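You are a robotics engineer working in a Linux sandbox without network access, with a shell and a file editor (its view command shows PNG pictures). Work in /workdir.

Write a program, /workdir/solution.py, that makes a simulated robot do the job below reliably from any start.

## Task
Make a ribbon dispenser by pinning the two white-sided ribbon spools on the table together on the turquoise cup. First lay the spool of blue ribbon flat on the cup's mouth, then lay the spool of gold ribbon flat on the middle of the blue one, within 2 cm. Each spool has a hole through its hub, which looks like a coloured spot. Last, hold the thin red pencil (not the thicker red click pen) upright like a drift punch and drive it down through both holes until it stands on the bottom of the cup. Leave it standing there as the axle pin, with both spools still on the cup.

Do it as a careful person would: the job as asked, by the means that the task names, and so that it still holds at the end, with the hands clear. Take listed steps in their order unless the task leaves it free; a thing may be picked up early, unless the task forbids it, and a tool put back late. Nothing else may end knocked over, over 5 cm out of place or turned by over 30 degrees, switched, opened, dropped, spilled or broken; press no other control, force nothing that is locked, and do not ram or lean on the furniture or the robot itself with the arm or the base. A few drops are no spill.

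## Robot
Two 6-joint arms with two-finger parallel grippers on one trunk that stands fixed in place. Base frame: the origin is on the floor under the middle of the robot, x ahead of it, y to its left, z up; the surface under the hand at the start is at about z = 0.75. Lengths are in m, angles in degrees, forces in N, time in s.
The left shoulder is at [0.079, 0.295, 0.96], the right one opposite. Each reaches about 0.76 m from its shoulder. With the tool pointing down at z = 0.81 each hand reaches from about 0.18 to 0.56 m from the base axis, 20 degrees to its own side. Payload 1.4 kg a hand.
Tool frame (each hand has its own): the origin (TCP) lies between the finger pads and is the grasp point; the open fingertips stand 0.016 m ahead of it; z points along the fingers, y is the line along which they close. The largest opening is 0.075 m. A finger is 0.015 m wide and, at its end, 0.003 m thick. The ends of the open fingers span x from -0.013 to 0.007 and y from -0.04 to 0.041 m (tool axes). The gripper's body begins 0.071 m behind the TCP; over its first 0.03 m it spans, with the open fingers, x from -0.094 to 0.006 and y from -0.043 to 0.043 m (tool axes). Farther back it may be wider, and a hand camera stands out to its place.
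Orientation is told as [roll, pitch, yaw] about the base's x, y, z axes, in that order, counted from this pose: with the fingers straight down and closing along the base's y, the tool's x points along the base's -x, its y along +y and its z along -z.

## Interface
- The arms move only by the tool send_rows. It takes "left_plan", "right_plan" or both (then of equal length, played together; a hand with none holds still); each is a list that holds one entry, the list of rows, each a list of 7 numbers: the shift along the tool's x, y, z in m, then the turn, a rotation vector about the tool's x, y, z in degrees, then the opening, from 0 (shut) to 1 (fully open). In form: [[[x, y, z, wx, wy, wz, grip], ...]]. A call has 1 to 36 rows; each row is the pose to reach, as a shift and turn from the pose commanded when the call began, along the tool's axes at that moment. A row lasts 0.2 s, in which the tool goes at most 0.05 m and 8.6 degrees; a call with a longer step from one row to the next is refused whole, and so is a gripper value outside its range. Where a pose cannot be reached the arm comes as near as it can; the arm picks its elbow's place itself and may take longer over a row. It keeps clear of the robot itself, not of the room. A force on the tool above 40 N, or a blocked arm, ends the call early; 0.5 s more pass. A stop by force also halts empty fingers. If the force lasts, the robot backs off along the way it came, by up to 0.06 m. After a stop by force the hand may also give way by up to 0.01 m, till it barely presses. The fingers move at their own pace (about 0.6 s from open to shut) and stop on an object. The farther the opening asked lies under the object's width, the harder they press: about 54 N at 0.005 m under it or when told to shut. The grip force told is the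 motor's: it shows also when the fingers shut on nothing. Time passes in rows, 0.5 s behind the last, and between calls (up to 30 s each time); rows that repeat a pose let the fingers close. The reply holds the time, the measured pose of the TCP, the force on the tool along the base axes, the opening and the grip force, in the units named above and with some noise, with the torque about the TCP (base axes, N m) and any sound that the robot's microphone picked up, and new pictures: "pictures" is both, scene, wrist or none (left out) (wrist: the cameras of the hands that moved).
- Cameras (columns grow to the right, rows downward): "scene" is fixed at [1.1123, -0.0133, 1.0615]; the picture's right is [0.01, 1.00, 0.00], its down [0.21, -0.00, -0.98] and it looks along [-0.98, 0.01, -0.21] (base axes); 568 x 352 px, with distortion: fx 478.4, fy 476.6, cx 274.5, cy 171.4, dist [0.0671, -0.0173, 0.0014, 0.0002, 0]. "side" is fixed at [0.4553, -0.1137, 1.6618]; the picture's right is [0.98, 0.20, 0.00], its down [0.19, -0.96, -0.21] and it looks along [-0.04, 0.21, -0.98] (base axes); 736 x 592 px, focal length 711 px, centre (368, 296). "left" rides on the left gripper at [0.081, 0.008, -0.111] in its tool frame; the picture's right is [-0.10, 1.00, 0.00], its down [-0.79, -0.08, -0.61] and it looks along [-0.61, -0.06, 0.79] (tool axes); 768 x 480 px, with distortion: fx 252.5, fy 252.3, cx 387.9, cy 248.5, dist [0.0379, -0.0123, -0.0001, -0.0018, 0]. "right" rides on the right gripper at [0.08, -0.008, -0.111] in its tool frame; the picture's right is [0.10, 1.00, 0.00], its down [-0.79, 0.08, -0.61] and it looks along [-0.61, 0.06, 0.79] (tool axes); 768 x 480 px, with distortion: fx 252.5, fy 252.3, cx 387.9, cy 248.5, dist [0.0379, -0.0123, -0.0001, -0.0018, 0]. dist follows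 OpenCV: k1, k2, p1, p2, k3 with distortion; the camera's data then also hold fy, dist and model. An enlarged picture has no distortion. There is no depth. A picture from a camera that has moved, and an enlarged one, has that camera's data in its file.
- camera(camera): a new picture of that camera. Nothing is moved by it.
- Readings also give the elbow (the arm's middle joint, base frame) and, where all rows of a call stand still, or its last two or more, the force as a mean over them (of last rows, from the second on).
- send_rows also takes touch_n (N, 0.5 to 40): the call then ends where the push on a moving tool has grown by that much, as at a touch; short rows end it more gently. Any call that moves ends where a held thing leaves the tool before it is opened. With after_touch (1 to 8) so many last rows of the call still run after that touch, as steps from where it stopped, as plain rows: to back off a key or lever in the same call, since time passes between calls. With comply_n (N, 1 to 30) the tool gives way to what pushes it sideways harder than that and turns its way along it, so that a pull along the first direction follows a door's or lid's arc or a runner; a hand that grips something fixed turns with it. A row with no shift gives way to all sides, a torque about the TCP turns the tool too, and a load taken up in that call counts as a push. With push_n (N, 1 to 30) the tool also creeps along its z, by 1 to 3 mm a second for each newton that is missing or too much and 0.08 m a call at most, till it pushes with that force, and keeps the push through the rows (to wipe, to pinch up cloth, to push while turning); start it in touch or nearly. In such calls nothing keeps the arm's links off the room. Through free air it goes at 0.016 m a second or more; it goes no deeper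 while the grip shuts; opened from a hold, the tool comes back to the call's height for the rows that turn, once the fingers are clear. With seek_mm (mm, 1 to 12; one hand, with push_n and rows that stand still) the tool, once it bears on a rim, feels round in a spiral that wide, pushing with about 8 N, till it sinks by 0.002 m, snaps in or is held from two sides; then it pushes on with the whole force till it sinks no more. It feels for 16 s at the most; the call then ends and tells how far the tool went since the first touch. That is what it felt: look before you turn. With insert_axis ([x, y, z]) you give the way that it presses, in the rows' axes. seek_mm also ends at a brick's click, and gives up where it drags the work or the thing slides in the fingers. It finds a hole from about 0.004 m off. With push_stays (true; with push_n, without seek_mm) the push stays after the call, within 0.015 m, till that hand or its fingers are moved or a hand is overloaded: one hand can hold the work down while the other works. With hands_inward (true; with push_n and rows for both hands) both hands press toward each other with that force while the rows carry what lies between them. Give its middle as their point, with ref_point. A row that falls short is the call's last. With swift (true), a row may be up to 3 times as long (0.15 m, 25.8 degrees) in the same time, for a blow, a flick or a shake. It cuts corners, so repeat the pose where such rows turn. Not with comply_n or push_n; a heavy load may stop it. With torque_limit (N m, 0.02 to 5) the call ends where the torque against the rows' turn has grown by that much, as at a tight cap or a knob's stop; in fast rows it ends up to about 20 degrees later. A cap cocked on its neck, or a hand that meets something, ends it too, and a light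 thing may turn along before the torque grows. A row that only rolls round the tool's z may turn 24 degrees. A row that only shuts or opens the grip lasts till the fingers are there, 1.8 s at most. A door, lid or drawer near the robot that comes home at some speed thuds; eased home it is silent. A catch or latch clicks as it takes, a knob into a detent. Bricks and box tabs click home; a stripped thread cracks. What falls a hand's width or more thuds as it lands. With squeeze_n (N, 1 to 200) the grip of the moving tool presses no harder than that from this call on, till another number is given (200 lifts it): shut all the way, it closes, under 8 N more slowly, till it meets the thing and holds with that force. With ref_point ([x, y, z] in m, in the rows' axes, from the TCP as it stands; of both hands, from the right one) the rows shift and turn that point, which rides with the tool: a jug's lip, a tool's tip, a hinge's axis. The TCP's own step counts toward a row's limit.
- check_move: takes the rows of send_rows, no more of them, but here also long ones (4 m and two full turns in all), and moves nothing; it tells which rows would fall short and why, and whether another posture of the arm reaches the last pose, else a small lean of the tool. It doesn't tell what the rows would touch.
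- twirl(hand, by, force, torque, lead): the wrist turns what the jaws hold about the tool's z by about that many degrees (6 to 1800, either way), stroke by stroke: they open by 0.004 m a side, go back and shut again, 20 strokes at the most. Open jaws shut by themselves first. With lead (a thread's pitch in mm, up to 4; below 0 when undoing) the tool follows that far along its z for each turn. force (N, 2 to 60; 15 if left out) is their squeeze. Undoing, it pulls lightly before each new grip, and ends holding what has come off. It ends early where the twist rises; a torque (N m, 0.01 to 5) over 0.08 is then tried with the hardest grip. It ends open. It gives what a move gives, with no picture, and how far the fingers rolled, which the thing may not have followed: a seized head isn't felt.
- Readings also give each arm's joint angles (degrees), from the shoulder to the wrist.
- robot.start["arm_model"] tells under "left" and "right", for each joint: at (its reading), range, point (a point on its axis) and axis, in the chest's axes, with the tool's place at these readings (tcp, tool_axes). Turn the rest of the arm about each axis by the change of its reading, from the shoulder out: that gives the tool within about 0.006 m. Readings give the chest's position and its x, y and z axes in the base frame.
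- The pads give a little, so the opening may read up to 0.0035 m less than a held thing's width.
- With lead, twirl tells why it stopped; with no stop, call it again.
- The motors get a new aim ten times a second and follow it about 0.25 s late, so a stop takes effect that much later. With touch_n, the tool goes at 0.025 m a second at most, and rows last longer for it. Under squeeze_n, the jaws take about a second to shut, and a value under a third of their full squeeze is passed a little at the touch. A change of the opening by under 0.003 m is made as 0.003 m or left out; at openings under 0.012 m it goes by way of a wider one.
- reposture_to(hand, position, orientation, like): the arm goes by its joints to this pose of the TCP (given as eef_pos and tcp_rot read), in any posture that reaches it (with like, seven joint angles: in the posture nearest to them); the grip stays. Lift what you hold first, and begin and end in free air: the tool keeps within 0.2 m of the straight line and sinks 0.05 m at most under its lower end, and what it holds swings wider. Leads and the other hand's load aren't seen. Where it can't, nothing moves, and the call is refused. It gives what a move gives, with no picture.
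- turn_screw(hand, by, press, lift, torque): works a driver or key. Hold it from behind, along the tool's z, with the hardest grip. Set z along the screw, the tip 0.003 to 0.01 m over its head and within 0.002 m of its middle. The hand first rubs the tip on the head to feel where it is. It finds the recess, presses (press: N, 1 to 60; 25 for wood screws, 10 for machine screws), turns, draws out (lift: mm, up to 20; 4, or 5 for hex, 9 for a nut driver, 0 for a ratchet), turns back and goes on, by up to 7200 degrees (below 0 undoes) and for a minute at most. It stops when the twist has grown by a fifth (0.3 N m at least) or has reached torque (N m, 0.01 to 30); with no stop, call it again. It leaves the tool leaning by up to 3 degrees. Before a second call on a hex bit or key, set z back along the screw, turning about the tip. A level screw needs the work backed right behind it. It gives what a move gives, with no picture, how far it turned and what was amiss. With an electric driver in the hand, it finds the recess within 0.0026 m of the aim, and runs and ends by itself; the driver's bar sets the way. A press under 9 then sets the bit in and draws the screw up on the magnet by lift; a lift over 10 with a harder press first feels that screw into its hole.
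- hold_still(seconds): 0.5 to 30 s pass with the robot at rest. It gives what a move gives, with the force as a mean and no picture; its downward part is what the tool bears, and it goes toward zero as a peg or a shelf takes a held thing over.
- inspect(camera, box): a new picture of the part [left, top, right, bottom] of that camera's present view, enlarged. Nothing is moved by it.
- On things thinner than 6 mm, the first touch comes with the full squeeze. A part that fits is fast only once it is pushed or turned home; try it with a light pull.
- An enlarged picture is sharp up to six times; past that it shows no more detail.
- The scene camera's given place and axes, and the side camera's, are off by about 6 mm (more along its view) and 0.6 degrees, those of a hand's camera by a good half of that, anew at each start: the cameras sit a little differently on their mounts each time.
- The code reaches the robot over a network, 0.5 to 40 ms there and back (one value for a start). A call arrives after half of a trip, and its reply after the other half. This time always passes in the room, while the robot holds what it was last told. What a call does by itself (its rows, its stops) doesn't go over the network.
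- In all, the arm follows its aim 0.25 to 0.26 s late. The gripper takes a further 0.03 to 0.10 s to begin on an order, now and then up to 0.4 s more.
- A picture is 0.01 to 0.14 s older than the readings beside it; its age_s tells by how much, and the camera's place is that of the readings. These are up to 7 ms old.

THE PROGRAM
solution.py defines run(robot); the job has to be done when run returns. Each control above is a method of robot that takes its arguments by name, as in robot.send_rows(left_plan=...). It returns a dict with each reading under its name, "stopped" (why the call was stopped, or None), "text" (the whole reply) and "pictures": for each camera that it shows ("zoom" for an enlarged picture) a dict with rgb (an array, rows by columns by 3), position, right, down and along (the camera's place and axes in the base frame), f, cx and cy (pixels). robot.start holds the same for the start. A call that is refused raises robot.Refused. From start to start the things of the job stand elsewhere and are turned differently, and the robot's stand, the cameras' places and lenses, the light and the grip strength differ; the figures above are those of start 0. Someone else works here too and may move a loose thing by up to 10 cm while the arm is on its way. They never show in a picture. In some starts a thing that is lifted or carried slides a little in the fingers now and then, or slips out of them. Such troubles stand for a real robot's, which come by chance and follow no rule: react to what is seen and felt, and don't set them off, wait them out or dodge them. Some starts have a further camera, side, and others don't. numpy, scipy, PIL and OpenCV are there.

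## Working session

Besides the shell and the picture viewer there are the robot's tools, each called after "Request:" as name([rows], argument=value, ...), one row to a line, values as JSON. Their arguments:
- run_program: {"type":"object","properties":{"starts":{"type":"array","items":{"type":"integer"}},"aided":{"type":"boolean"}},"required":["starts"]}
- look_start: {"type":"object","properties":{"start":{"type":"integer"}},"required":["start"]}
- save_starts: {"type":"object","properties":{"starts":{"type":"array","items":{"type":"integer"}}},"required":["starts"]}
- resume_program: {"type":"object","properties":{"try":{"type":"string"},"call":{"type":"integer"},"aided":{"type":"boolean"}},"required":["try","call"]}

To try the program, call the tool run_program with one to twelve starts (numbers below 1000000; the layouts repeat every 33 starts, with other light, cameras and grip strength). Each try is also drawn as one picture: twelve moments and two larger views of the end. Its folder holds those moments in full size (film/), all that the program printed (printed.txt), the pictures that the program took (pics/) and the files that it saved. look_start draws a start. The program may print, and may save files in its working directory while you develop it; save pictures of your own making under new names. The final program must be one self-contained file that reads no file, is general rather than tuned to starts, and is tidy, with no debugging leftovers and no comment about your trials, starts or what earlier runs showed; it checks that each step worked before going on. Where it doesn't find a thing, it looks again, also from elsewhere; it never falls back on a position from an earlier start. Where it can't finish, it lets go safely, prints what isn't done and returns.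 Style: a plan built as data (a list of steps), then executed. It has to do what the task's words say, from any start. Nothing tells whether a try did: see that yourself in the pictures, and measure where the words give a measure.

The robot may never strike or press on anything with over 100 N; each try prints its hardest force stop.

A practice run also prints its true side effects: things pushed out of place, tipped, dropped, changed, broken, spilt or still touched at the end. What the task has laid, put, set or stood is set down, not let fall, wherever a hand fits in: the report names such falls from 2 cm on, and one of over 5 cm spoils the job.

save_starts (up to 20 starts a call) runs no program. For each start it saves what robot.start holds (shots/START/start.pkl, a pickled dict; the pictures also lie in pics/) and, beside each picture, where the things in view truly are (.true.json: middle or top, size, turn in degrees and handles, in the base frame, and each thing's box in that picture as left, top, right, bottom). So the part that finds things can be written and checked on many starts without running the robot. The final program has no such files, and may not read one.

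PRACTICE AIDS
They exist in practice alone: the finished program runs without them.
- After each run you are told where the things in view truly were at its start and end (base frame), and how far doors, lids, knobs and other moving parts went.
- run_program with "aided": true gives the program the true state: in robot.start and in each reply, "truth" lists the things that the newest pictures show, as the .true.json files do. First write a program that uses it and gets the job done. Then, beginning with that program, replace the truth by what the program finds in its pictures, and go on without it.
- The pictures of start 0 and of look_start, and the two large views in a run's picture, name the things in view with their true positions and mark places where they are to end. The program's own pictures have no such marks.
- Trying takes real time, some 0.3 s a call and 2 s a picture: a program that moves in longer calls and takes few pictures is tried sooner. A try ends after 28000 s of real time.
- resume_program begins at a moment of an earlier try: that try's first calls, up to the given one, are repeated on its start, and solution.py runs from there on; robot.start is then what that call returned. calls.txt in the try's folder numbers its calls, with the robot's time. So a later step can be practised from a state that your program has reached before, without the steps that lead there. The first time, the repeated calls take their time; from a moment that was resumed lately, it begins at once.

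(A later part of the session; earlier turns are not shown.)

View /workdir/view/a.png

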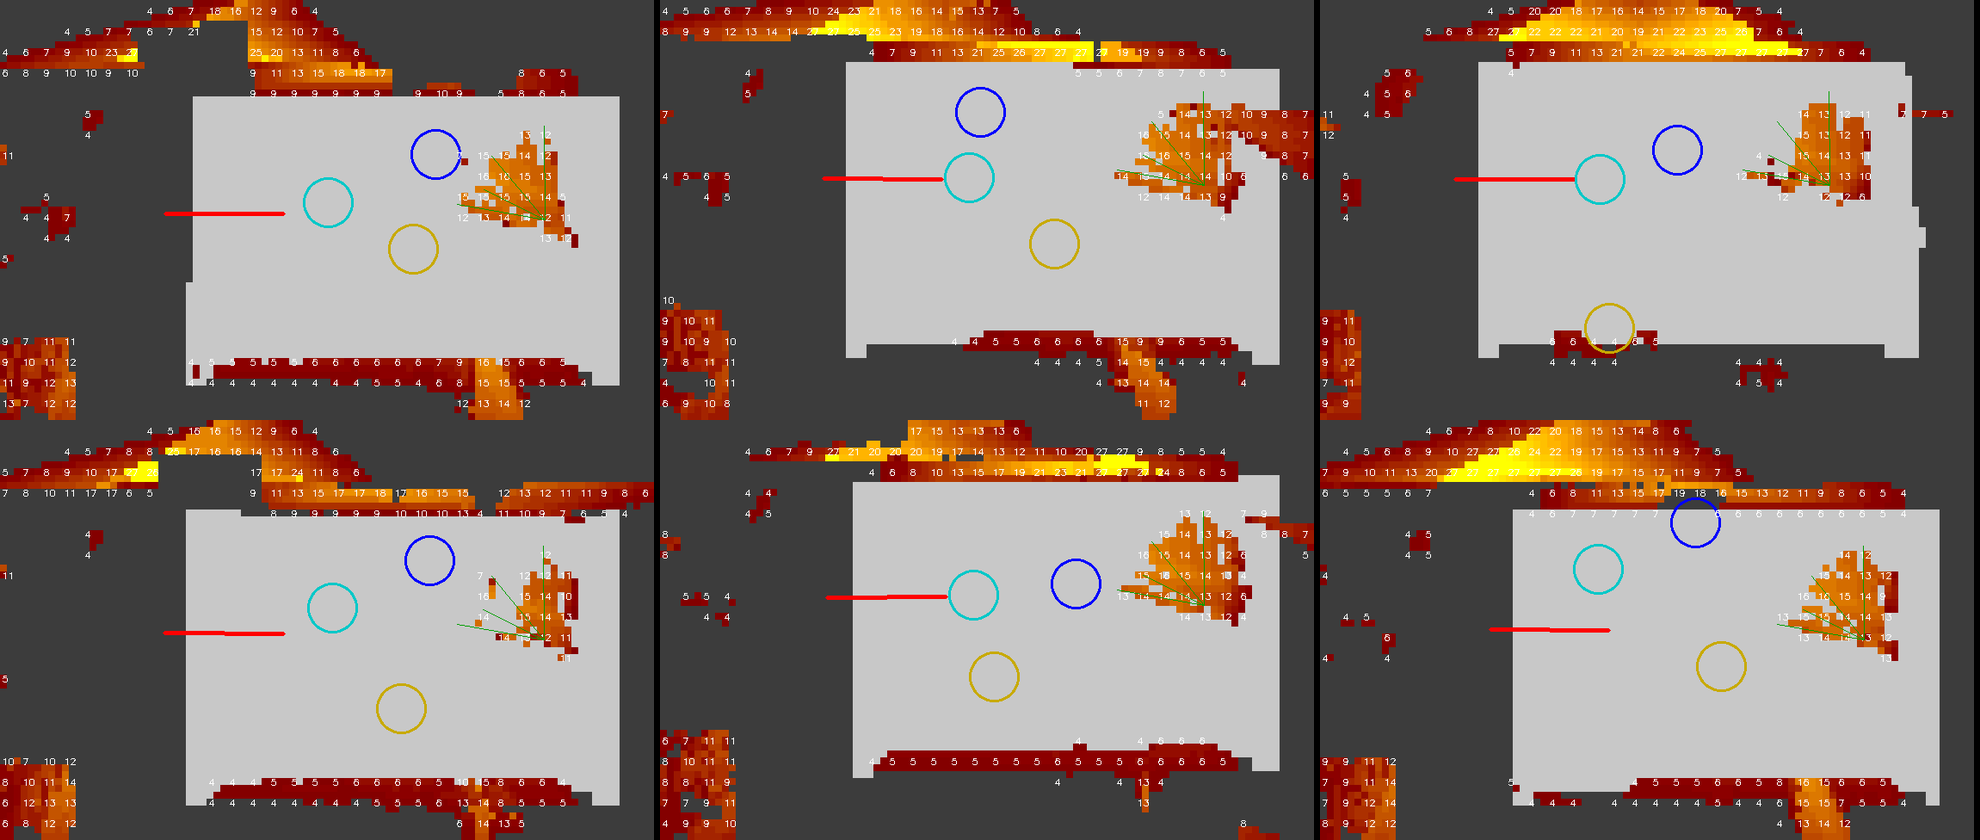

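```bash
cd /workdir; ls; ls src dev; wc -l src/*; cat mk.sh; cat src/a_head.py src/b_view.py
```

```text
dev
mk.sh
pics
runs
shots
solution.py
src
start0
view
dev:
al.py
an1.py
an2.py
an3.py
an4.py
chk.py
common.py
data.py
dbg.py
e1.py
e2.py
e3.py
e5.py
e6.py
ed.py
explib.py
kin.py
kin0.py
lib.py
logs.py
mont.py
old_view.py
reach.py
rel.py
sv.py
t1.py
t10.py
t11.py
t12.py
t13.py
t14.py
t15.py
t16.py
t2.py
t3.py
t4.py
t5.py
t6.py
t7.py
t8.py
t9.py
table.py
vis0.py

src:
a_head.py
b_view.py
c_find.py
d_hand.py
e_table.py
f_plan.py
g_job.py
h_steps.py
  140 src/a_head.py
  133 src/b_view.py
  225 src/c_find.py
  196 src/d_hand.py
  170 src/e_table.py
  169 src/f_plan.py
  244 src/g_job.py
  239 src/h_steps.py
 1516 total
#!/bin/bash
cd /workdir; if [ "$1" = final ]; then cat src/*.py > solution.py; else cat src/*.py dev/dbg.py > solution.py; fi
"""Stack two ribbon spools on a cup and pin them there with a pencil.

All poses are in the base frame, in metres and degrees. The joint readings are a few degrees off, so each
arm is calibrated from what its camera sees, and every close move is measured again in the hand's own picture.
"""
from collections import namedtuple

import cv2
import numpy as np
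from scipy.ndimage import distance_transform_edt, map_coordinates
from scipy.optimize import least_squares
from scipy.spatial.transform import Rotation

# The things of the job.
TABLE_Z = .756
WORK_LOW, WORK_HIGH = np.array([.2, -.45, TABLE_Z]), np.array([.8, .5, .92])
SPOOL_R, SPOOL_H, HUB_R, FLANGE = .036, .024, .0108, .0015
RIBBON_R = {'blue': .030, 'gold': .035}
CUP_R, CUP_FOOT_R, CUP_WALL, CUP_H, CUP_FLOOR = .036, .028, .002, .085, .004
PENCIL_LENGTH, PENCIL_R, PENCIL_CAP, PENCIL_PAINT = .172, .004, .023, .133

# The arms. Joint order: heading, shoulder, elbow, wrist pitch, wrist yaw, roll.
ARM_BASE = {'left': np.array([.06, .3, .96]), 'right': np.array([.06, -.3, .96])}
SHOULDER_OUT, UPPER_ARM, FOREARM, WRIST_LINK = .02, .264, np.array([.245, 0, .06]), .074
WRIST_TO_TCP = np.array([.044, 0, .1663])
JOINT_LOW = np.array([-148., -88, 22, -87, -87, -117])
JOINT_HIGH = np.array([148., 117, 174, 87, 87, 117])
FULL_OPENING = .075
UP = np.array([0., 0., 1.])
FINGERS_DOWN = np.diag([-1., 1., -1.])


# ---------------------------------------------------------------- geometry

def unit(v):
    return v / np.linalg.norm(v, axis=-1, keepdims=True)


def rot(axes, angles):
    matrices = Rotation.from_euler(axes, np.reshape(angles, (-1, len(axes))), degrees=True).as_matrix()
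    return matrices.reshape(np.shape(angles)[:-1] + (3, 3))


def rotvec(matrix):
    return Rotation.from_matrix(matrix).as_rotvec(degrees=True)


def turned(matrix, v):
    return (matrix @ np.asarray(v)[..., None])[..., 0]


def along(heading):
    """The level unit vector of a heading."""
    angle = np.radians(heading)
    return np.stack([np.cos(angle), np.sin(angle), 0 * angle], -1)


def heading_of(v):
    return np.degrees(np.arctan2(v[..., 1], v[..., 0]))


def leaning(heading, lean):
    """Tool axes with the fingers leaning from straight down toward a heading, the camera trailing."""
    return rot('ZY', np.stack(np.broadcast_arrays(heading, -np.asarray(lean)), -1)) @ FINGERS_DOWN


def arm_joints(side, q):
    """Places of the elbow, the wrist's pitch joint and the wrist's centre, and the tool's axes."""
    heading, shoulder, elbow, pitch, yaw, roll = np.moveaxis(np.asarray(q, float), -1, 0)
    pitch = shoulder + elbow + pitch - 180

    def link(angle, v):
        return turned(rot('ZY', np.stack([heading, angle], -1)), v)

    at_elbow = ARM_BASE[side] + SHOULDER_OUT * along(heading) + link(shoulder, [0, 0, UPPER_ARM])
    at_pitch = at_elbow + link(shoulder + elbow - 90, FOREARM)
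    at_wrist = at_pitch + link(pitch, [0, 0, -WRIST_LINK])
    axes = rot('ZY', np.stack([heading, pitch], -1)) @ rot('XZ', np.stack([yaw, roll], -1)) @ FINGERS_DOWN
    return at_elbow, at_pitch, at_wrist, axes


def forward(side, q):
    _, _, wrist, axes = arm_joints(side, q)
    return wrist + axes @ WRIST_TO_TCP, axes


def inverse(side, position, axes):
    """Joint angles for one or many tool poses; NaN where out of reach."""
    wrist = position - axes @ WRIST_TO_TCP - ARM_BASE[side]
    heading = np.arctan2(wrist[..., 1], wrist[..., 0])
    cos, sin = np.cos(heading)[..., None], np.sin(heading)[..., None]
    m = axes @ FINGERS_DOWN
    out, across, up = cos * m[..., 0, :] + sin * m[..., 1, :], cos * m[..., 1, :] - sin * m[..., 0, :], m[..., 2, :]
    pitch = np.arctan2(out[..., 2], up[..., 2])
    yaw = -np.arcsin(np.clip(across[..., 2], -1, 1))
    roll = np.arctan2(across[..., 0], across[..., 1])
    x = np.hypot(wrist[..., 0], wrist[..., 1]) - SHOULDER_OUT + WRIST_LINK * np.sin(pitch)
    z = wrist[..., 2] + WRIST_LINK * np.cos(pitch)
    forearm = np.linalg.norm(FOREARM)
    with np.errstate(invalid='ignore'):
        bend = np.arccos((x * x + z * z - UPPER_ARM ** 2 - forearm ** 2) / (2 * UPPER_ARM * forearm))
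    shoulder = np.arctan2(x, z) - np.arctan2(forearm * np.sin(bend), UPPER_ARM + forearm * np.cos(bend))
    elbow = bend + np.arctan2(FOREARM[2], FOREARM[0])
    return np.degrees(np.stack([heading, shoulder, elbow, pitch + np.pi - shoulder - elbow, yaw, roll], -1))


def joint_room(q):
    """Degrees left to the nearest joint limit."""
    return np.nan_to_num(np.minimum(q - JOINT_LOW, JOINT_HIGH - q).min(-1), nan=-90.)


def frame_about(axis):
    first = unit(np.cross([.01, 1, .01], axis))
    return np.array([first, np.cross(axis, first), axis]).T


def ring(centre, radius, count=24):
    return centre + radius * along(np.linspace(0, 360, count, endpoint=False))


def angle_between(a, b):
    return np.degrees(np.arctan2(np.linalg.norm(np.cross(a, b)), a @ b))


def turn_between(a, b):
    """The shortest rotation that takes direction a to direction b."""
    return Rotation.from_rotvec(unit(np.cross(a, b) + 1e-12) * angle_between(a, b), degrees=True).as_matrix()


def level_distance(a, b):
    return np.linalg.norm((a - b)[..., :2], axis=-1)


def polyline(corners, spacing):
    corners = np.array(corners, float)
    run = np.r_[0, np.cumsum(np.linalg.norm(np.diff(corners, axis=0), axis=1))]
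    at = np.linspace(0, run[-1], int(run[-1] / spacing) + 2)
    return np.stack([np.interp(at, run, column) for column in corners.T], -1)


# ---------------------------------------------------------------- pictures

def picture_pose(picture):
    axes = np.array([picture['right'], picture['down'], picture['along']]).T
    return np.array(picture['position'], float), Rotation.from_matrix(axes).as_matrix()


class View:
    """A picture with its lens and the best known pose of its camera."""

    def __init__(self, picture, pose=None):
        self.origin, self.axes = pose or picture_pose(picture)
        self.focal = np.array([picture['f'], picture.get('fy', picture['f'])])
        self.centre = np.array([picture['cx'], picture['cy']])
        self.dist = np.array(picture.get('dist', np.zeros(5)), float)
        self.rgb = cv2.GaussianBlur(np.float32(picture['rgb']), (0, 0), .7)
        self.lab = cv2.cvtColor(self.rgb / 255, cv2.COLOR_RGB2Lab) * np.float32([1, 2, 2])
        self.size = np.array(self.rgb.shape[1::-1])
        self.usable = np.pad(np.ones(self.size[::-1] - 6, np.uint8), 3)

    def pixels(self, points):
        local = (points - self.origin) @ self.axes
        depth = np.maximum(local[..., 2], 1e-4)
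        x, y = local[..., 0] / depth, local[..., 1] / depth
        k1, k2, p1, p2, k3 = self.dist
        r = np.minimum(x * x + y * y, 4)
        gain = 1 + r * (k1 + r * (k2 + r * k3))
        bent = np.stack([x * gain + 2 * p1 * x * y + p2 * (r + 2 * x * x),
                         y * gain + 2 * p2 * x * y + p1 * (r + 2 * y * y)], -1)
        return np.clip(bent * self.focal + self.centre, -1e4, 1e4)

    def rays(self, pixels):
        matrix = np.array([[self.focal[0], 0, self.centre[0]], [0, self.focal[1], self.centre[1]], [0, 0, 1]])
        flat = cv2.undistortPoints(np.array(pixels, float).reshape(-1, 1, 2), matrix, self.dist)[:, 0]
        return unit(np.c_[flat, np.ones(len(flat))] @ self.axes.T).reshape(np.shape(pixels)[:-1] + (3,))

    def covered_by(self, points):
        return cv2.fillConvexPoly(np.zeros_like(self.usable), cv2.convexHull(np.int32(self.pixels(points))), 1)

    def hide(self, points):
        """Leave out the part of the picture that something in front, given by its outline, covers."""
        self.usable[cv2.dilate(self.covered_by(points), np.ones((5, 5), np.uint8)) > 0] = 0

    def shows(self, pixels):
        column, row = np.moveaxis(np.int32(np.clip(pixels + .5, 0, self.size - 1)), -1, 0)
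        return self.usable[row, column] > 0

    def scale(self, point):
        """Pixels per metre at a point."""
        return self.focal[0] / max((point - self.origin) @ self.axes[:, 2], .02)


def sample(image, pixels):
    grid = np.float32(pixels).reshape(-1, pixels.shape[-2], 2)
    values = cv2.remap(image, grid, None, cv2.INTER_LINEAR, borderMode=cv2.BORDER_REPLICATE)
    return values.reshape(pixels.shape[:-1] + image.shape[2:])


def colour_steps(view, pixels, normals, reach, clear):
    """Where the strongest colour steps lie along each normal, and how clear they are, from 0 to 1."""
    places = np.arange(-reach - 2, reach + 2.01, .5)
    lines = pixels[:, None] + places[:, None] * normals[:, None]
    aside = normals[:, None, ::-1] * [1.5, -1.5]
    profile = np.mean([sample(view.lab, lines + shift) for shift in (-aside, 0, aside)], 0)
    step = np.linalg.norm(profile[:, 4:] - profile[:, :-4], axis=2) * view.shows(lines[:, 2:-2])
    before, middle, after = step[:, :-2], step[:, 1:-1], step[:, 2:]
    peaks = middle * (middle >= after) * (middle > before)
    places = places[3:-3] + .25 * np.clip((before - after) / np.minimum(before - 2 * middle + after, -1e-6), -1, 1)
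    best = np.argsort(-peaks, axis=1)[:, :7]
    peaks = np.take_along_axis(peaks, best, 1)
    return np.take_along_axis(places, best, 1).T, (peaks ** 2 / (peaks ** 2 + clear ** 2)).T


def align(view, points, tangents, pivot, motions, clear=3.5):
    """The small rigid motion that lays a shape's edges onto the colour steps of a picture.

    Each row of `motions` is a likely shift and turn about the pivot; their best mix is bred from random ones.
    Returns the shift, the rotation, and how well each visible edge point agrees.
    """
    inside = view.shows(view.pixels(points))
    if inside.mean() < .25:
        return np.zeros(3), np.eye(3), np.zeros(1)
    points, tangents = points[inside], tangents[inside]
    pixels = view.pixels(points)
    normals = unit(view.pixels(points + 1e-4 * tangents) - pixels + 1e-9)[:, ::-1] * [1, -1]
    nudged = points + .01 * (motions[:, None, :3] + np.cross(np.radians(motions[:, None, 3:]), points - pivot))
    rates = 100 * np.sum((view.pixels(nudged) - pixels) * normals, 2)
    reach = np.clip(np.ceil(2.2 * np.linalg.norm(rates, axis=0).max()), 4, 90)
    places, clearness = np.float32(colour_steps(view, pixels, normals, reach, clear))

    def agreement(mixes, width):
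        miss = (np.float32(mixes @ rates)[:, None] - places) / np.float32(width)
        return (clearness / (1 + miss * miss)).max(1)

    random = np.random.default_rng(0)
    mixes = random.normal(size=(400, len(motions)))
    for _ in range(14):
        spread = np.std(mixes @ rates, axis=0).mean()
        score = agreement(mixes, max(.7, .2 * spread)).mean(1) - .002 * (mixes ** 2).sum(1)
        best = mixes[np.argsort(-score)[:30]]
        if spread < .12:
            break
        parents = best[random.integers([[15], [30], [30]], size=(3, 190))]
        mixes = np.r_[best[:10], parents[0] + .6 * (parents[1] - parents[2])]
    mix = best[:5].mean(0)
    motion = mix @ motions
    return (motion[:3], Rotation.from_rotvec(motion[3:], degrees=True).as_matrix(),
            agreement(mix[None], max(1, .0003 * view.scale(pivot)))[0])


def find_mount(picture, mount):
    """How clearly the open fingers show, and the hand camera's pose in the tool frame according to them."""
    outlines = [[(.004, .0375, .016), (-.004, .0375, .016), (-.0075, .0375, .0135), (-.0153, .0375, .005),
                 (-.0192, .0375, .0006), (-.0283, .0375, -.0145), (-.034, .0375, -.0235)],
                [(.006, .0401, .014), (.006, .0444, -.0105), (.006, .0455, -.0135), (.006, .059, -.046)]]
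    edges = [polyline(outline, .001) * [1, side, 1] for side in (-1, 1) for outline in outlines]
    points, tangents = np.concatenate(edges), np.concatenate([unit(np.gradient(edge, axis=0)) for edge in edges])
    view = View(picture, mount)
    for share in (1, .4):
        motions = share * np.diag([.003, .003, .003, .35, .35, .35])
        shift, turn, agreeing = align(view, points, tangents, view.origin, motions, clear=10)
        view.origin, view.axes = view.origin - turn.T @ shift, turn.T @ view.axes
    return min(half.mean() for half in np.array_split(agreeing, 2)), (view.origin, view.axes)


def box_around(view, points, most=4):
    """The part of a picture, in its own proportions, that holds some points with a margin."""
    pixels = np.clip(view.pixels(points), 0, view.size)
    share = np.clip(((pixels.max(0) - pixels.min(0) + 36) / view.size).max(), 1 / most, 1)
    corner = np.clip((pixels.max(0) + pixels.min(0) - share * view.size) / 2, 0, (1 - share) * view.size)
    return [int(value) for value in np.r_[corner, corner + share * view.size]]
```

```bash
cd /workdir; cat src/c_find.py
```

```text
# ---------------------------------------------------------------- finding things

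# `at` is the middle of the top, or the pencil's eraser end; `axis` points up, or toward the pencil's tip.
Thing = namedtuple('Thing', 'at axis quality', defaults=[1.])
# A turned body: edge rings and wall ends as (depth, radius), and flat rings that block the view as (depth, in, out).
Body = namedtuple('Body', 'rings wall covers')


def spool_body(ribbon):
    low = SPOOL_H - FLANGE
    rings = [(0, SPOOL_R), (FLANGE, SPOOL_R), (low, ribbon), (low, SPOOL_R), (SPOOL_H, SPOOL_R),
             (0, HUB_R), (FLANGE, HUB_R)]
    covers = [(0, HUB_R, SPOOL_R), (FLANGE, HUB_R, SPOOL_R), (low, 0, SPOOL_R)]
    covers += [(depth, 0, ribbon) for depth in np.linspace(2 * FLANGE, low - FLANGE, 8)]
    return Body(rings, [(FLANGE, ribbon), (low, ribbon)], covers)


def cup_body():
    covers = [(share * CUP_H, 0, CUP_R + share * (CUP_FOOT_R - CUP_R)) for share in np.linspace(.02, .98, 25)]
    wall = [(0, CUP_R), (CUP_H, CUP_FOOT_R)]
    return Body(wall + [(0, CUP_R - CUP_WALL)], wall, covers)


BODIES = {'blue': spool_body(RIBBON_R['blue']), 'gold': spool_body(RIBBON_R['gold']), 'cup': cup_body()}


def outline(name, thing):
    """Points whose convex hull is the thing."""
    frame = frame_about(thing.axis)
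    if name == 'pencil':
        rings = [ring(0, PENCIL_R, 6), ring(PENCIL_LENGTH * UP, PENCIL_R, 6)]
    else:
        rings = [ring(-depth * UP, radius) for depth, radius in BODIES[name].rings]
    return thing.at + np.concatenate(rings) @ frame.T


def body_edges(body, top, axis, eye):
    """Points on those edges of a body that can be seen from the eye, and the edges' directions there."""
    frame = frame_about(axis)
    eye = (eye - top) @ frame
    points, tangents = [], []
    for depth, radius in body.rings:
        angles = np.linspace(0, 360, int(1800 * radius) + 16, endpoint=False)
        points.append(radius * along(angles) - depth * UP)
        tangents.append(along(angles + 90))
    (high, high_radius), (low, low_radius) = body.wall
    grazing = (high_radius - (eye[2] + high) * (low_radius - high_radius) / (low - high)) / np.hypot(*eye[:2])
    for sense in (-1, 1) if grazing < 1 else ():
        out = along(heading_of(eye) + sense * np.degrees(np.arccos(grazing)))
        side = np.linspace(high_radius * out - high * UP, low_radius * out - low * UP, int(600 * (low - high)))
        points.append(side)
        tangents.append(unit(np.gradient(side, axis=0)))
    points, tangents = np.concatenate(points), np.concatenate(tangents)
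    depth, inner, outer = np.array(body.covers).T
    share = (-depth - points[:, 2:]) / (eye[2] - points[:, 2:] + 1e-9)
    crossing = np.linalg.norm(points[:, None, :2] + share[..., None] * (eye - points)[:, None, :2], axis=2)
    seen = ~((share > 1e-4) & (share < 1) & (crossing > inner) & (crossing < outer - 5e-5)).any(1)
    return top + points[seen] @ frame.T, tangents[seen] @ frame.T


def fit_body(view, body, guess, aside=.005, deep=.005, tilt=2.):
    """Refine a spool's or cup's pose; the guess may be off by so much across and along the line of sight."""
    top, axis = guess.at, guess.axis
    for share in (1, .3):
        motions = np.zeros((5, 6))
        motions[:3, :3] = (frame_about(unit(top - view.origin)) * [aside, aside, deep]).T
        motions[3:, 3:] = frame_about(axis).T[:2] * tilt
        shift, turn, agreeing = align(view, *body_edges(body, top, axis, view.origin), top, share * motions)
        top, axis = top + shift, turn @ axis
    return Thing(top, axis, agreeing.mean())


def hub_spots(view):
    """Blue or gold ovals in white surroundings, as (colour, middle pixel, outline pixels)."""
    spots, colour, darkest = [], view.rgb + 4, view.rgb.min(2)
    for level in (20, 30, 42, 55, 70, 90, 110, 135, 155, 175, 195):
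        for contour in cv2.findContours(np.uint8(darkest < level), cv2.RETR_LIST, cv2.CHAIN_APPROX_NONE)[0]:
            moments = cv2.moments(contour) if 10 < len(contour) < 500 else {'m00': 0}
            area = moments['m00']
            if area < 10:
                continue
            middle = np.array([moments['m10'], moments['m01']]) / area
            sizes, axes = np.linalg.eigh([[moments['mu20'], moments['mu11']], [moments['mu11'], moments['mu02']]])
            radii = 2 * np.sqrt(np.maximum(sizes, 0) / area)
            if area < .96 * np.pi * radii.prod() or radii[0] < .15 * radii[1]:
                continue
            oval = (ring(0, 1)[:, :2] * (radii + .5)) @ axes.T
            core = np.median(sample(colour, middle + .5 * oval), 0)
            face = sample(colour, middle + np.concatenate([size * oval for size in (1.6, 2, 2.4)]))
            white = np.median(face, 0)
            shade = np.log(face / white)
            even = np.mean((np.ptp(shade, axis=1) < .15) & (np.abs(shade.mean(1)) < .4))
            if even < .6 or white.min() < 45 or np.ptp(np.log(white)) > .45:
                continue
            red, green, blue = np.log(core / white)
            is_blue = blue - red > .1 and red < -.15 and green - red < .8 * (blue - red)
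            is_gold = green - blue > .2 and red - green < .3 and red > -1.1
            if is_blue or is_gold:
                off_middle = abs(np.log(2 * level / (core.min() + white.min())))
                spots.append((off_middle, 'blue' if is_blue else 'gold', middle, middle + oval))
    spots = [spot[1:] for spot in sorted(spots, key=lambda spot: spot[0])]
    return [spot for i, spot in enumerate(spots) if all(np.linalg.norm(spot[1] - s[1]) > 4 for s in spots[:i])]


def find_spools(view):
    found = {}
    for name, middle, oval in hub_spots(view):
        ray = view.rays(middle)
        distance = HUB_R / np.arccos(view.rays(oval) @ ray).max()
        if distance < .8:
            spool = fit_body(view, BODIES[name], Thing(view.origin + distance * ray, UP), .0015, .06 * distance, 3)
            if spool.quality > (found[name].quality if name in found else .5) and within_work(spool.at):
                found[name] = spool
    return found


def within_work(point):
    return np.all((point > WORK_LOW - .03) & (point < WORK_HIGH + .03))


def table_grid(spacing, height=TABLE_Z):
    xs, ys = (np.arange(low, high, spacing) for low, high in zip(WORK_LOW[:2], WORK_HIGH[:2]))
    return np.stack(np.broadcast_arrays(xs[:, None], ys, height), -1)


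def mat_colour(view):
    """The colour of the pale mat that the things stand on."""
    pixels = view.pixels(table_grid(.01).reshape(-1, 3))
    colours = sample(view.rgb, pixels[view.shows(pixels)]) + 4 if view.shows(pixels).any() else np.full((1, 3), 128.)
    pale = colours[colours.min(1) >= .8 * min(np.quantile(colours.min(1), .8), 200)]
    return np.median(pale[pale.max(1) <= max(245, np.quantile(pale.max(1), .2))], 0)


def find_cup(view):
    """The cup: a plain turquoise body, fitted from where its shape best covers that colour."""
    red, green, blue = np.moveaxis(np.log((view.rgb + 4) / mat_colour(view)), -1, 0)
    turquoise = np.float32((green - red > np.where(green < -.5, .03, .1)) & (np.abs(blue - green + .05) < .25))
    pattern = np.abs(green - cv2.blur(green, (7, 7)))
    spots = table_grid(.008).reshape(-1, 3)
    pixels = view.pixels(spots + CUP_H / 2 * UP)
    spots = spots[view.shows(pixels) & (sample(turquoise, pixels) > .5)]
    if not len(spots):
        return {}

    def covering(levels, margin):
        points = [ring(share * CUP_H * UP, CUP_FOOT_R + share * (CUP_R - CUP_FOOT_R) + margin, 12) for share in levels]
        return sample(turquoise, view.pixels(spots[:, None] + np.concatenate(points))).mean(1)

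    score = covering([.1, .4, .7, .95], -.004) - .5 * covering([-.15, .5, 1.15], .025)
    for _ in range(3):
        best = score.argmax()
        if score[best] < .35:
            break
        score[np.linalg.norm(spots - spots[best], axis=1) < .06] = 0
        cup = fit_body(view, BODIES['cup'], Thing(spots[best] + CUP_H * UP, UP), .005, .012, 2.5)
        inside = cv2.erode(view.covered_by(outline('cup', cup)) & view.usable, np.ones((5, 5), np.uint8)) > 0
        if (cup.quality > .58 and view.shows(view.pixels(outline('cup', cup))).mean() > .5 and inside.any()
                and np.quantile(pattern[inside], .7) < .055 and np.median((green - red)[inside]) > .11):
            return {'cup': cup}
    return {}


def red_stripes(view, plane, shortest=.03):
    """Thin straight red stripes on a plane, given as a grid of points 1 mm apart: (end, end, width) of each."""
    pixels = view.pixels(plane)
    red, green, blue = np.moveaxis(np.log(sample(view.rgb, pixels) + 8), -1, 0)
    redness = np.float32(np.maximum(red - green - np.abs(green - blue), 0) * view.shows(pixels))
    ridge = cv2.morphologyEx(redness, cv2.MORPH_TOPHAT, np.ones((21, 21), np.uint8))
    strong = (ridge > .16) & (ridge > .4 * cv2.dilate(ridge, np.ones((13, 13), np.uint8)))
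    _, labels, stats, _ = cv2.connectedComponentsWithStats(cv2.dilate(np.uint8(strong), np.ones((3, 3), np.uint8)))
    stripes = []
    for label in 1 + np.flatnonzero(stats[1:, cv2.CC_STAT_AREA] > 5000 * shortest):
        member = (labels == label) & strong
        points = plane[member]
        line = cv2.fitLine(np.float32(points * 1000), cv2.DIST_HUBER, 0, .01, .01)[:, 0]
        direction, middle = np.float64(line[:3]), line[3:] / 1000.
        run = (points - middle) @ direction
        low, high = np.quantile(run, [.005, .995])
        stray = np.linalg.norm(points - middle - run[:, None] * direction, axis=1)
        if high - low > shortest and np.quantile(stray, .9) < .007 and np.median(ridge[member]) > .25:
            stripes.append((middle + low * direction, middle + high * direction, 1e-6 * len(points) / (high - low)))
    return stripes


def find_pencil(view):
    """The lying pencil: a thin red shaft of the right length, with a grey ferrule at one end and wood at the other."""
    for first, second, width in red_stripes(view, table_grid(.001, TABLE_Z + PENCIL_R)):
        length, axis, middle = np.linalg.norm(second - first), unit(second - first), (first + second) / 2
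        slant = np.linalg.norm(np.cross(unit(middle - view.origin), axis)) / abs(unit(middle - view.origin)[2])
        if abs(length / PENCIL_PAINT - 1) > .12 or not .004 < width < (.008 + 1.2 / view.scale(middle)) * slant:
            continue
        beyond = np.linspace(.003, .008, 6)[:, None] * axis
        ends = np.log(np.median(sample(view.rgb, view.pixels(np.array([first - beyond, second + beyond]))), 1) + 8)
        warmer = (ends[1, 0] - ends[1, 2]) - (ends[0, 0] - ends[0, 2])
        if abs(warmer) > .15:
            axis = axis * np.sign(warmer)
            return {'pencil': Thing(middle - (PENCIL_PAINT / 2 + PENCIL_CAP) * axis, axis)}
    return {}


def plane_grid(origin, first, first_range, second, second_range):
    firsts, seconds = np.arange(*first_range, .001), np.arange(*second_range, .001)
    return origin + firsts[:, None, None] * first + seconds[:, None] * second


def refine_pencil(view, pencil):
    """The lying pencil from a close view that may show only part of its shaft; None if it is not about there."""
    plane = plane_grid(pencil.at, pencil.axis, (-.02, .19), np.cross(UP, pencil.axis), (-.03, .03))
    for ends in red_stripes(view, plane):
        first, second = sorted(ends[:2], key=lambda end: end @ pencil.axis)
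        axis = unit(second - first)
        if angle_between(axis, pencil.axis) < 12:
            run = (pencil.at - first) @ axis
            return Thing(first + axis * (-PENCIL_CAP if abs(run + PENCIL_CAP) < .012 else run), axis)
    return None


def upright_shaft(view, hub, shortest):
    """The lower and upper end of the red shaft over a hub, on the upright plane there that faces the camera."""
    plane = plane_grid(hub, unit(np.cross(UP, hub - view.origin)), (-.05, .05), UP, (-.015, .16))
    shafts = [sorted(ends[:2], key=lambda end: end[2]) for ends in red_stripes(view, plane, shortest)]
    shafts = [(low, high) for low, high in shafts if angle_between(high - low, UP) < 30]
    return max(shafts, key=lambda ends: ends[1][2] - ends[0][2] - level_distance(ends[0], hub), default=None)
```

```bash
cd /workdir; cat src/d_hand.py src/e_table.py
```

```text
# ---------------------------------------------------------------- one hand

class Setback(Exception):
    """A step did not work out; the table has to be looked at again."""


class Replan(Exception):
    """Things are not as a move was planned for, and nothing has been touched yet."""


def finger_outline(opening):
    """Points along the edges of the two fingers, in the tool frame."""
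    edges = [[(.006, 0, -.06), (.006, 0, .016), (-.005, 0, .016), (-.02, 0, 0), (-.034, 0, -.0235), (-.094, 0, -.06)],
             [(.006, .003, .016), (.006, .007, -.0105), (.006, .022, -.046), (.006, .03, -.06), (-.044, .03, -.065),
              (-.094, .012, -.065)]]
    finger = np.concatenate([polyline(edge, .014) for edge in edges]) + [0, opening / 2, 0]
    return np.array([finger, finger * [1, -1, 1]])


def hand_balls(opening, load):
    """Balls (x, y, z, radius) in the tool frame: those that have to come close to the table, and the others."""
    def balls(points, radius):
        return np.c_[points, np.full(len(points), radius)]

    low = [balls(finger, .002) for finger in finger_outline(opening)]
    if load and load.name == 'pencil':
        low.append(balls(load.held.at + np.linspace(0, PENCIL_LENGTH, 12)[:, None] * load.held.axis, PENCIL_R))
    elif load:
        middles = ring(-SPOOL_H / 2 * UP, SPOOL_R - .012, 10) @ frame_about(load.held.axis).T
        low.append(balls(load.held.at + middles, .014))
    rail = polyline([(-.08, .03, -.086), (-.008, .03, -.086), (-.008, -.03, -.086), (-.08, -.03, -.086)], .02)
    others = [balls(rail, .019), balls(polyline([(-.044, 0, -.11), (-.044, 0, -.166)], .03), .034),
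              balls(polyline([(0, 0, -.125), (.07, 0, -.12)], .02), .008),
              balls([(.087, -.008, -.119), (.087, .008, -.119)], .018)]
    return np.concatenate(low), np.concatenate(others)


class Hand:
    """Moves one arm against its joint friction and takes pictures with its camera."""

    FRICTION = np.array([.2, .6, .55, .3, .3, .35])
    NOT_WORTH_MOVING = np.array([.05, .08, .1, .13, .15, .25])

    def __init__(self, robot, side):
        self.robot, self.side = robot, side
        self.reply = robot.start
        self.offset = np.zeros(6)
        self.aim = self.read_joints()
        self.sag, self.friction = np.zeros(6), self.FRICTION
        self.opening = FULL_OPENING
        self.load = None
        self.way_out = []
        position, axes = self.read_pose()
        origin, camera_axes = picture_pose(robot.start['pictures'][side])
        self.stated_mount = self.mount = (axes.T @ (origin - position), axes.T @ camera_axes)
        self.mount_quality = .5
        self.check_mount(robot.start['pictures'][side])

    def read_pose(self):
        return (np.array(self.reply[self.side + '_eef_pos']),
                rot('xyz', self.reply[self.side + '_tcp_rot']) @ FINGERS_DOWN)

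    def read_joints(self):
        return inverse(self.side, *self.read_pose())

    def pose(self, q=None):
        return forward(self.side, (self.read_joints() if q is None else q) + self.offset)

    def solve(self, position, axes):
        return inverse(self.side, position, axes) - self.offset

    def gap(self):
        return self.reply[self.side + '_finger_gap']

    def balls(self, q, opening, load):
        """Centres and radii of balls that cover the hand, its load and the forearm, and which of them are low."""
        low, others = hand_balls(opening, load)
        local = np.r_[low, others]
        elbow, pitch, wrist, axes = arm_joints(self.side, q + self.offset)
        centres = wrist[..., None, :] + (local[:, :3] + WRIST_TO_TCP) @ np.swapaxes(axes, -1, -2)
        arm = np.concatenate([np.linspace(wrist, pitch, 3, axis=-2), np.linspace(pitch, elbow, 6, axis=-2)], -2)
        radii = np.r_[local[:, 3], np.full(9, .042)]
        return np.concatenate([centres, arm], -2), radii, np.arange(len(radii)) < len(low)

    def between(self, start, goal, step):
        """Joint angles from start to goal, no more than a row apart."""
        positions, axes = forward(self.side, np.linspace(start, goal, 9))
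        shift = np.linalg.norm(np.diff(positions, axis=0), axis=1).max()
        turn = np.linalg.norm(rotvec(axes[1:] @ axes[:-1].transpose(0, 2, 1)), axis=1).max()
        count = int(8 * max(shift / step, turn / min(7.5, 300 * step))) + 1
        return np.linspace(start, goal, count + 1)[1:]

    def send(self, waypoints, step=.03, **options):
        """Command a path of joint angles."""
        path = np.concatenate([self.between(a, b, step) for a, b in zip([self.aim, *waypoints], waypoints)])
        for first in range(0, len(path), 36):
            part = path[first:first + 36]
            origin, frame = forward(self.side, self.aim)
            positions, axes = forward(self.side, part)
            rows = np.c_[(positions - origin) @ frame, rotvec(frame.T @ axes),
                         np.full(len(part), self.opening / FULL_OPENING)]
            self.reply = self.robot.send_rows(**{self.side + '_plan': [rows.tolist()]}, **options)
            self.aim = part[-1]
            if self.reply['stopped']:
                self.aim = self.read_joints()
                raise Setback(self.reply['stopped'])

    def follow(self, waypoints, step=.03, in_free_air=True):
        """Move through waypoints, leading each joint by the lag that it has shown."""
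        start = self.read_joints()
        path, lead = [], self.aim - start
        for a, b in zip([start, *waypoints], waypoints):
            sense = np.sign(b - a) * (np.abs(b - a) > self.NOT_WORTH_MOVING)
            lead = self.sag + sense * self.friction
            path += [a + lead + .1 * (b - a), b + lead]
        self.send(np.clip(path + path[-1:], JOINT_LOW, JOINT_HIGH), step)
        if in_free_air:
            now = self.read_joints()
            stuck = (len(waypoints) == 1) & (np.abs(now - start) < .05)
            short = np.abs(sense) * np.where(stuck, .2 * sense, np.clip(waypoints[-1] - now, -.6, .6))
            self.sag = self.sag + .3 * short
            self.friction = np.clip(self.friction + .3 * sense * short, .2 * self.FRICTION, 2.5 * self.FRICTION)

    def straight(self, position, axes):
        """Waypoints along the straight line to a near pose."""
        start = self.pose()[0]
        count = int(np.linalg.norm(position - start) / .035) + 1
        waypoints = self.solve(np.linspace(start, position, count + 1)[1:], np.tile(axes, (count, 1, 1)))
        if joint_room(waypoints).min() < 0:
            raise Setback(f'the {self.side} hand cannot reach there')
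        return list(waypoints)

    def settle(self, position, axes, within=.001, step=.01, tries=5):
        """Go straight to a near pose and correct until the readings agree with it."""
        for _ in range(tries):
            self.follow(self.straight(position, axes), step)
            reached, reached_axes = self.pose()
            if max(np.linalg.norm(reached - position), np.linalg.norm(rotvec(axes.T @ reached_axes)) / 600) < within:
                break

    def nudge(self, position, axes):
        """Go to a near pose where the hand may touch something; returns how far above it the hand stayed."""
        self.follow(self.straight(position, axes), .005, in_free_air=False)
        return self.pose()[0][2] - position[2]

    def touch_down(self, position, axes, beyond=.01):
        """Come down onto something expected at a pose, until it bears the hand; returns whether it was felt."""
        self.settle(position + .005 * UP, axes, .0015)
        return any(self.nudge(position - depth * UP, axes) > .0022 for depth in np.arange(0, beyond, .002))

    def grip(self, opening, **options):
        self.opening = opening
        self.send([self.aim] * 7, **options)

    def camera_pose(self, q=None):
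        position, axes = self.pose(q)
        return position + axes @ self.mount[0], axes @ self.mount[1]

    def take(self, around=None):
        """A picture, enlarged about some points if given, and the joint readings that go with it."""
        if around is None:
            picture = self.robot.camera(camera=self.side)['pictures'][self.side]
        else:
            lens = View(self.robot.start['pictures'][self.side], self.camera_pose())
            picture = self.robot.inspect(camera=self.side, box=box_around(lens, around))['pictures']['zoom']
        origin, axes = picture_pose(picture)
        axes = axes @ self.stated_mount[1].T
        return picture, inverse(self.side, origin - axes @ self.stated_mount[0], axes)

    def wide_view(self):
        """The camera's whole view less the gripper and its load, and the joint readings that go with it."""
        picture, q = self.take()
        if self.opening == FULL_OPENING:
            self.check_mount(picture)
        view, (position, axes) = View(picture, self.camera_pose(q)), self.pose(q)
        rail = np.array([(x, y, -.066) for x in (-.4, .006) for y in (-.07, .07)])
        for part in [*finger_outline(self.gap()), rail]:
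            view.hide(position + part @ axes.T)
        if self.load:
            view.hide(outline(self.load.name, self.in_world(self.load.held)))
        return view, q

    def check_mount(self, picture):
        quality, mount = find_mount(picture, self.stated_mount)
        if quality > self.mount_quality:
            self.mount_quality, self.mount = quality, mount

    def in_world(self, thing):
        position, axes = self.pose()
        return Thing(position + axes @ thing.at, axes @ thing.axis, thing.quality)

    def in_tool(self, thing):
        position, axes = self.pose()
        return Thing((thing.at - position) @ axes, thing.axis @ axes, thing.quality)


# ---------------------------------------------------------------- what is known about the table

# A spool or the cup standing at a known height, in a hand camera's frame; `mark` stays while it is not moved.
Sighting = namedtuple('Sighting', 'side q mark at axis height coarseness')
LEVELS = {'cup': TABLE_Z + np.array([CUP_H]),
          'blue': TABLE_Z + np.array([SPOOL_H, CUP_H + SPOOL_H]),
          'gold': TABLE_Z + np.array([SPOOL_H, CUP_H + 2 * SPOOL_H])}
JOINT_DOUBT = np.array([.7, .7, .7, 2.5, 3, 3])
VOXEL = .01


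def distance_to(name, thing, points):
    """Distance from points to the pencil, or to the upright column that holds a spool or the cup."""
    if name == 'pencil':
        run = np.clip((points - thing.at) @ thing.axis, 0, PENCIL_LENGTH)
        return np.linalg.norm(points - thing.at - run[..., None] * thing.axis, axis=-1) - PENCIL_R
    middle = thing.at - SPOOL_H / 2 * thing.axis
    beside = level_distance(points, middle) - SPOOL_R
    above = points[..., 2] - outline(name, thing)[:, 2].max()
    return np.hypot(np.maximum(beside, 0), np.maximum(above, 0)) + np.minimum(np.maximum(beside, above), 0)


def piled_with(things, name):
    """The names of the others in the same pile as a spool or the cup."""
    return [other for other in LEVELS if other != name and other in things and name in things and name in LEVELS
            and level_distance(things[other].at, things[name].at) < 1.6 * SPOOL_R
            and abs(things[other].at[2] - things[name].at[2]) > .008]


def under(things, name):
    return [other for other in piled_with(things, name) if things[other].at[2] < things[name].at[2]]


class Table:
    """Where the things and the clutter are, and the sightings that calibrate the arms."""

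    def __init__(self, hands):
        self.hands = hands
        self.things = {}
        self.sightings = []
        self.times_moved = dict.fromkeys(LEVELS, 0)
        self.voxels = np.stack([table_grid(VOXEL, height) for height in np.arange(TABLE_Z, 1.02, VOXEL)], 2)
        self.to_clutter = np.ones(self.voxels.shape[:3])
        self.mat = np.zeros(self.voxels.shape[:2], np.uint8)

    def forget(self, name):
        self.things.pop(name, None)
        self.times_moved[name] = self.times_moved.get(name, 0) + 1

    def update(self, found):
        """Take in where things were seen; the unseen rest of a pile goes along with what is still on or under it."""
        for name, thing in found.items():
            for other in set(piled_with(self.things, name)) - set(found):
                shift = thing.at - self.things[name].at
                if abs(shift[2]) < .02:
                    self.things[other] = self.things[other]._replace(at=self.things[other].at + shift)
            self.things[name] = thing

    def note(self, hand, q, view, found):
        """Take in spools and cups seen by a hand's camera, and calibrate the arms with them."""
        slack = 1 if sum(sighting.side == hand.side for sighting in self.sightings) >= 4 else 3
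        local = {name: thing._replace(at=(thing.at - view.origin) @ view.axes, axis=thing.axis @ view.axes)
                 for name, thing in found.items()}
        for name, thing in found.items():
            if name in self.things and level_distance(thing.at, self.things[name].at) > .02 * slack:
                for moved in [name, *piled_with(self.things, name)]:
                    self.times_moved[moved] += 1
            height = LEVELS[name][np.abs(LEVELS[name] - thing.at[2]).argmin()]
            in_order = abs(height - thing.at[2]) < .012 * slack and angle_between(thing.axis, UP) < 4 * slack
            if in_order and thing.quality > .62:
                self.sightings.append(Sighting(hand.side, q, (name, self.times_moved[name]), local[name].at,
                                               local[name].axis, height, 1 / view.scale(thing.at)))
        self.calibrate()
        view.origin, view.axes = hand.camera_pose(q)
        self.update({name: thing._replace(at=view.origin + view.axes @ thing.at, axis=view.axes @ thing.axis)
                     for name, thing in local.items()})

    def calibrate(self):
        """Find the joint offsets with which all sightings stand upright, at their height and in one place.

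        The offsets change with the posture, so the sightings from near an arm's latest one count most.
        """
        if not self.sightings:
            return
        sides, q, marks, at, axis, height, coarseness = zip(*self.sightings)
        latest = dict(zip(sides, q))
        away = np.linalg.norm(np.subtract(q, [latest[side] for side in sides]), axis=1)
        q, at, axis, height, coarseness = map(np.array, (q, at, axis, height, coarseness))
        same = np.array([[a == b for a in marks] for b in marks])
        doubt = np.linalg.norm([np.full(len(q), .001), 2.5 * coarseness, .00006 * away], axis=0)[:, None]
        sharing = same / doubt.T ** 2
        sharing /= sharing.sum(1, keepdims=True)

        def misses(offsets):
            tops, ups = np.zeros_like(at), np.zeros_like(at)
            for hand, offset in zip(self.hands, offsets.reshape(-1, 6)):
                own = np.array(sides) == hand.side
                if own.any():
                    positions, axes = forward(hand.side, q[own] + offset)
                    tops[own] = positions + turned(axes, hand.mount[0] + at[own] @ hand.mount[1].T)
                    ups[own] = turned(axes, axis[own] @ hand.mount[1].T)
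            places = np.c_[sharing @ tops[:, :2], height]
            return np.r_[((tops - places) / doubt).ravel(), (np.degrees(ups[:, :2]) / (300 * doubt)).ravel(),
                         (offsets.reshape(-1, 6) / JOINT_DOUBT).ravel()]

        start = np.concatenate([hand.offset for hand in self.hands])
        offsets = least_squares(misses, start, loss='soft_l1', f_scale=1.5, xtol=1e-3).x
        for hand, offset in zip(self.hands, offsets.reshape(-1, 6)):
            hand.offset = offset

    def map_clutter(self, shots):
        """Map the pale mat, and as clutter whatever looks neither like it nor like the table from any side."""
        free, taken = np.zeros((2, *self.voxels.shape[:3]), int)
        pale = np.zeros(self.mat.shape, bool)
        for hand, view, q in shots:
            view.origin, view.axes = hand.camera_pose(q)
            for name, thing in self.things.items():
                view.hide(np.concatenate([outline(name, thing) + shift for shift in ring(0, .006, 4)]))
            red, green, blue = np.moveaxis(np.log((view.rgb + 4) / mat_colour(view)), -1, 0)
            like_mat = (green > -.65) & (np.abs(red - blue) < .22)
            bare = np.uint8(like_mat | ((red > -1.1) & (red - blue > .3)))
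            bare = cv2.morphologyEx(bare, cv2.MORPH_OPEN, np.ones((9, 9), np.uint8))
            pixels = view.pixels(self.voxels)
            shown, is_bare = view.shows(pixels), sample(np.float32(bare), pixels) > .5
            free += shown & is_bare
            taken += shown & ~is_bare
            pale |= shown[:, :, 0] & (sample(np.float32(like_mat), pixels[:, :, 0]) > .5)
        solid = (taken >= 2) & (4 * free < taken)
        solid[:, :, :2] = solid[:, :, 2:3]
        solid &= np.cumsum(~solid, 2) < 3
        solid = np.logical_or.accumulate(solid[:, :, ::-1], 2)[:, :, ::-1]
        _, labels, stats, _ = cv2.connectedComponentsWithStats(
            cv2.morphologyEx(np.uint8(pale & ~solid[:, :, 0]), cv2.MORPH_OPEN, np.ones((3, 3), np.uint8)))
        if len(stats) > 1:
            largest = np.uint8(labels == 1 + stats[1:, cv2.CC_STAT_AREA].argmax())
            self.mat = cv2.morphologyEx(largest, cv2.MORPH_CLOSE, np.ones((11, 11), np.uint8), borderValue=0)
        before_the_table = self.mat.any(1).argmax() + 2
        solid[:before_the_table] = False
        if solid.any():
            self.to_clutter = (distance_transform_edt(~solid) - .5) * VOXEL

    def on_mat(self, points):
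        cells = np.moveaxis((points - self.voxels[0, 0, 0])[..., :2] / VOXEL, -1, 0)
        return map_coordinates(self.mat, cells, order=0) > 0

    def room_at(self, points, ignore=()):
        """Distance from points to the nearest clutter or thing."""
        cells = np.moveaxis((points - self.voxels[0, 0, 0]) / VOXEL, -1, 0)
        room = map_coordinates(self.to_clutter, cells, order=1, mode='nearest')
        room += np.linalg.norm(points - np.clip(points, self.voxels[0, 0, 0], self.voxels[-1, -1, -1]), axis=-1)
        for name, thing in self.things.items():
            if name not in ignore:
                room = np.minimum(room, distance_to(name, thing, points))
        return room

    def clearance(self, hand, q, opening, load=None, ignore=(), near_table=False):
        """How far a hand at these joint angles, with its load, stays from everything but the other arm."""
        centres, radii, low = hand.balls(q, opening, load)
        height = centres[..., 2] - TABLE_Z + .05 * (low & near_table)
        return (np.minimum(self.room_at(centres, ignore), height) - radii).min(-1)

    def between_arms(self, hand, q):
        """How far a hand at these joint angles stays from the other arm as that stands."""
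        other, = (each for each in self.hands if each is not hand)
        theirs, their_radii, _ = other.balls(other.read_joints(), other.gap(), other.load)
        centres, radii, _ = hand.balls(q, hand.gap(), hand.load)
        apart = np.linalg.norm(centres[..., ::2, None, :] - theirs[::2], axis=-1)
        return (apart - radii[::2, None] - their_radii[::2]).min((-1, -2))
```

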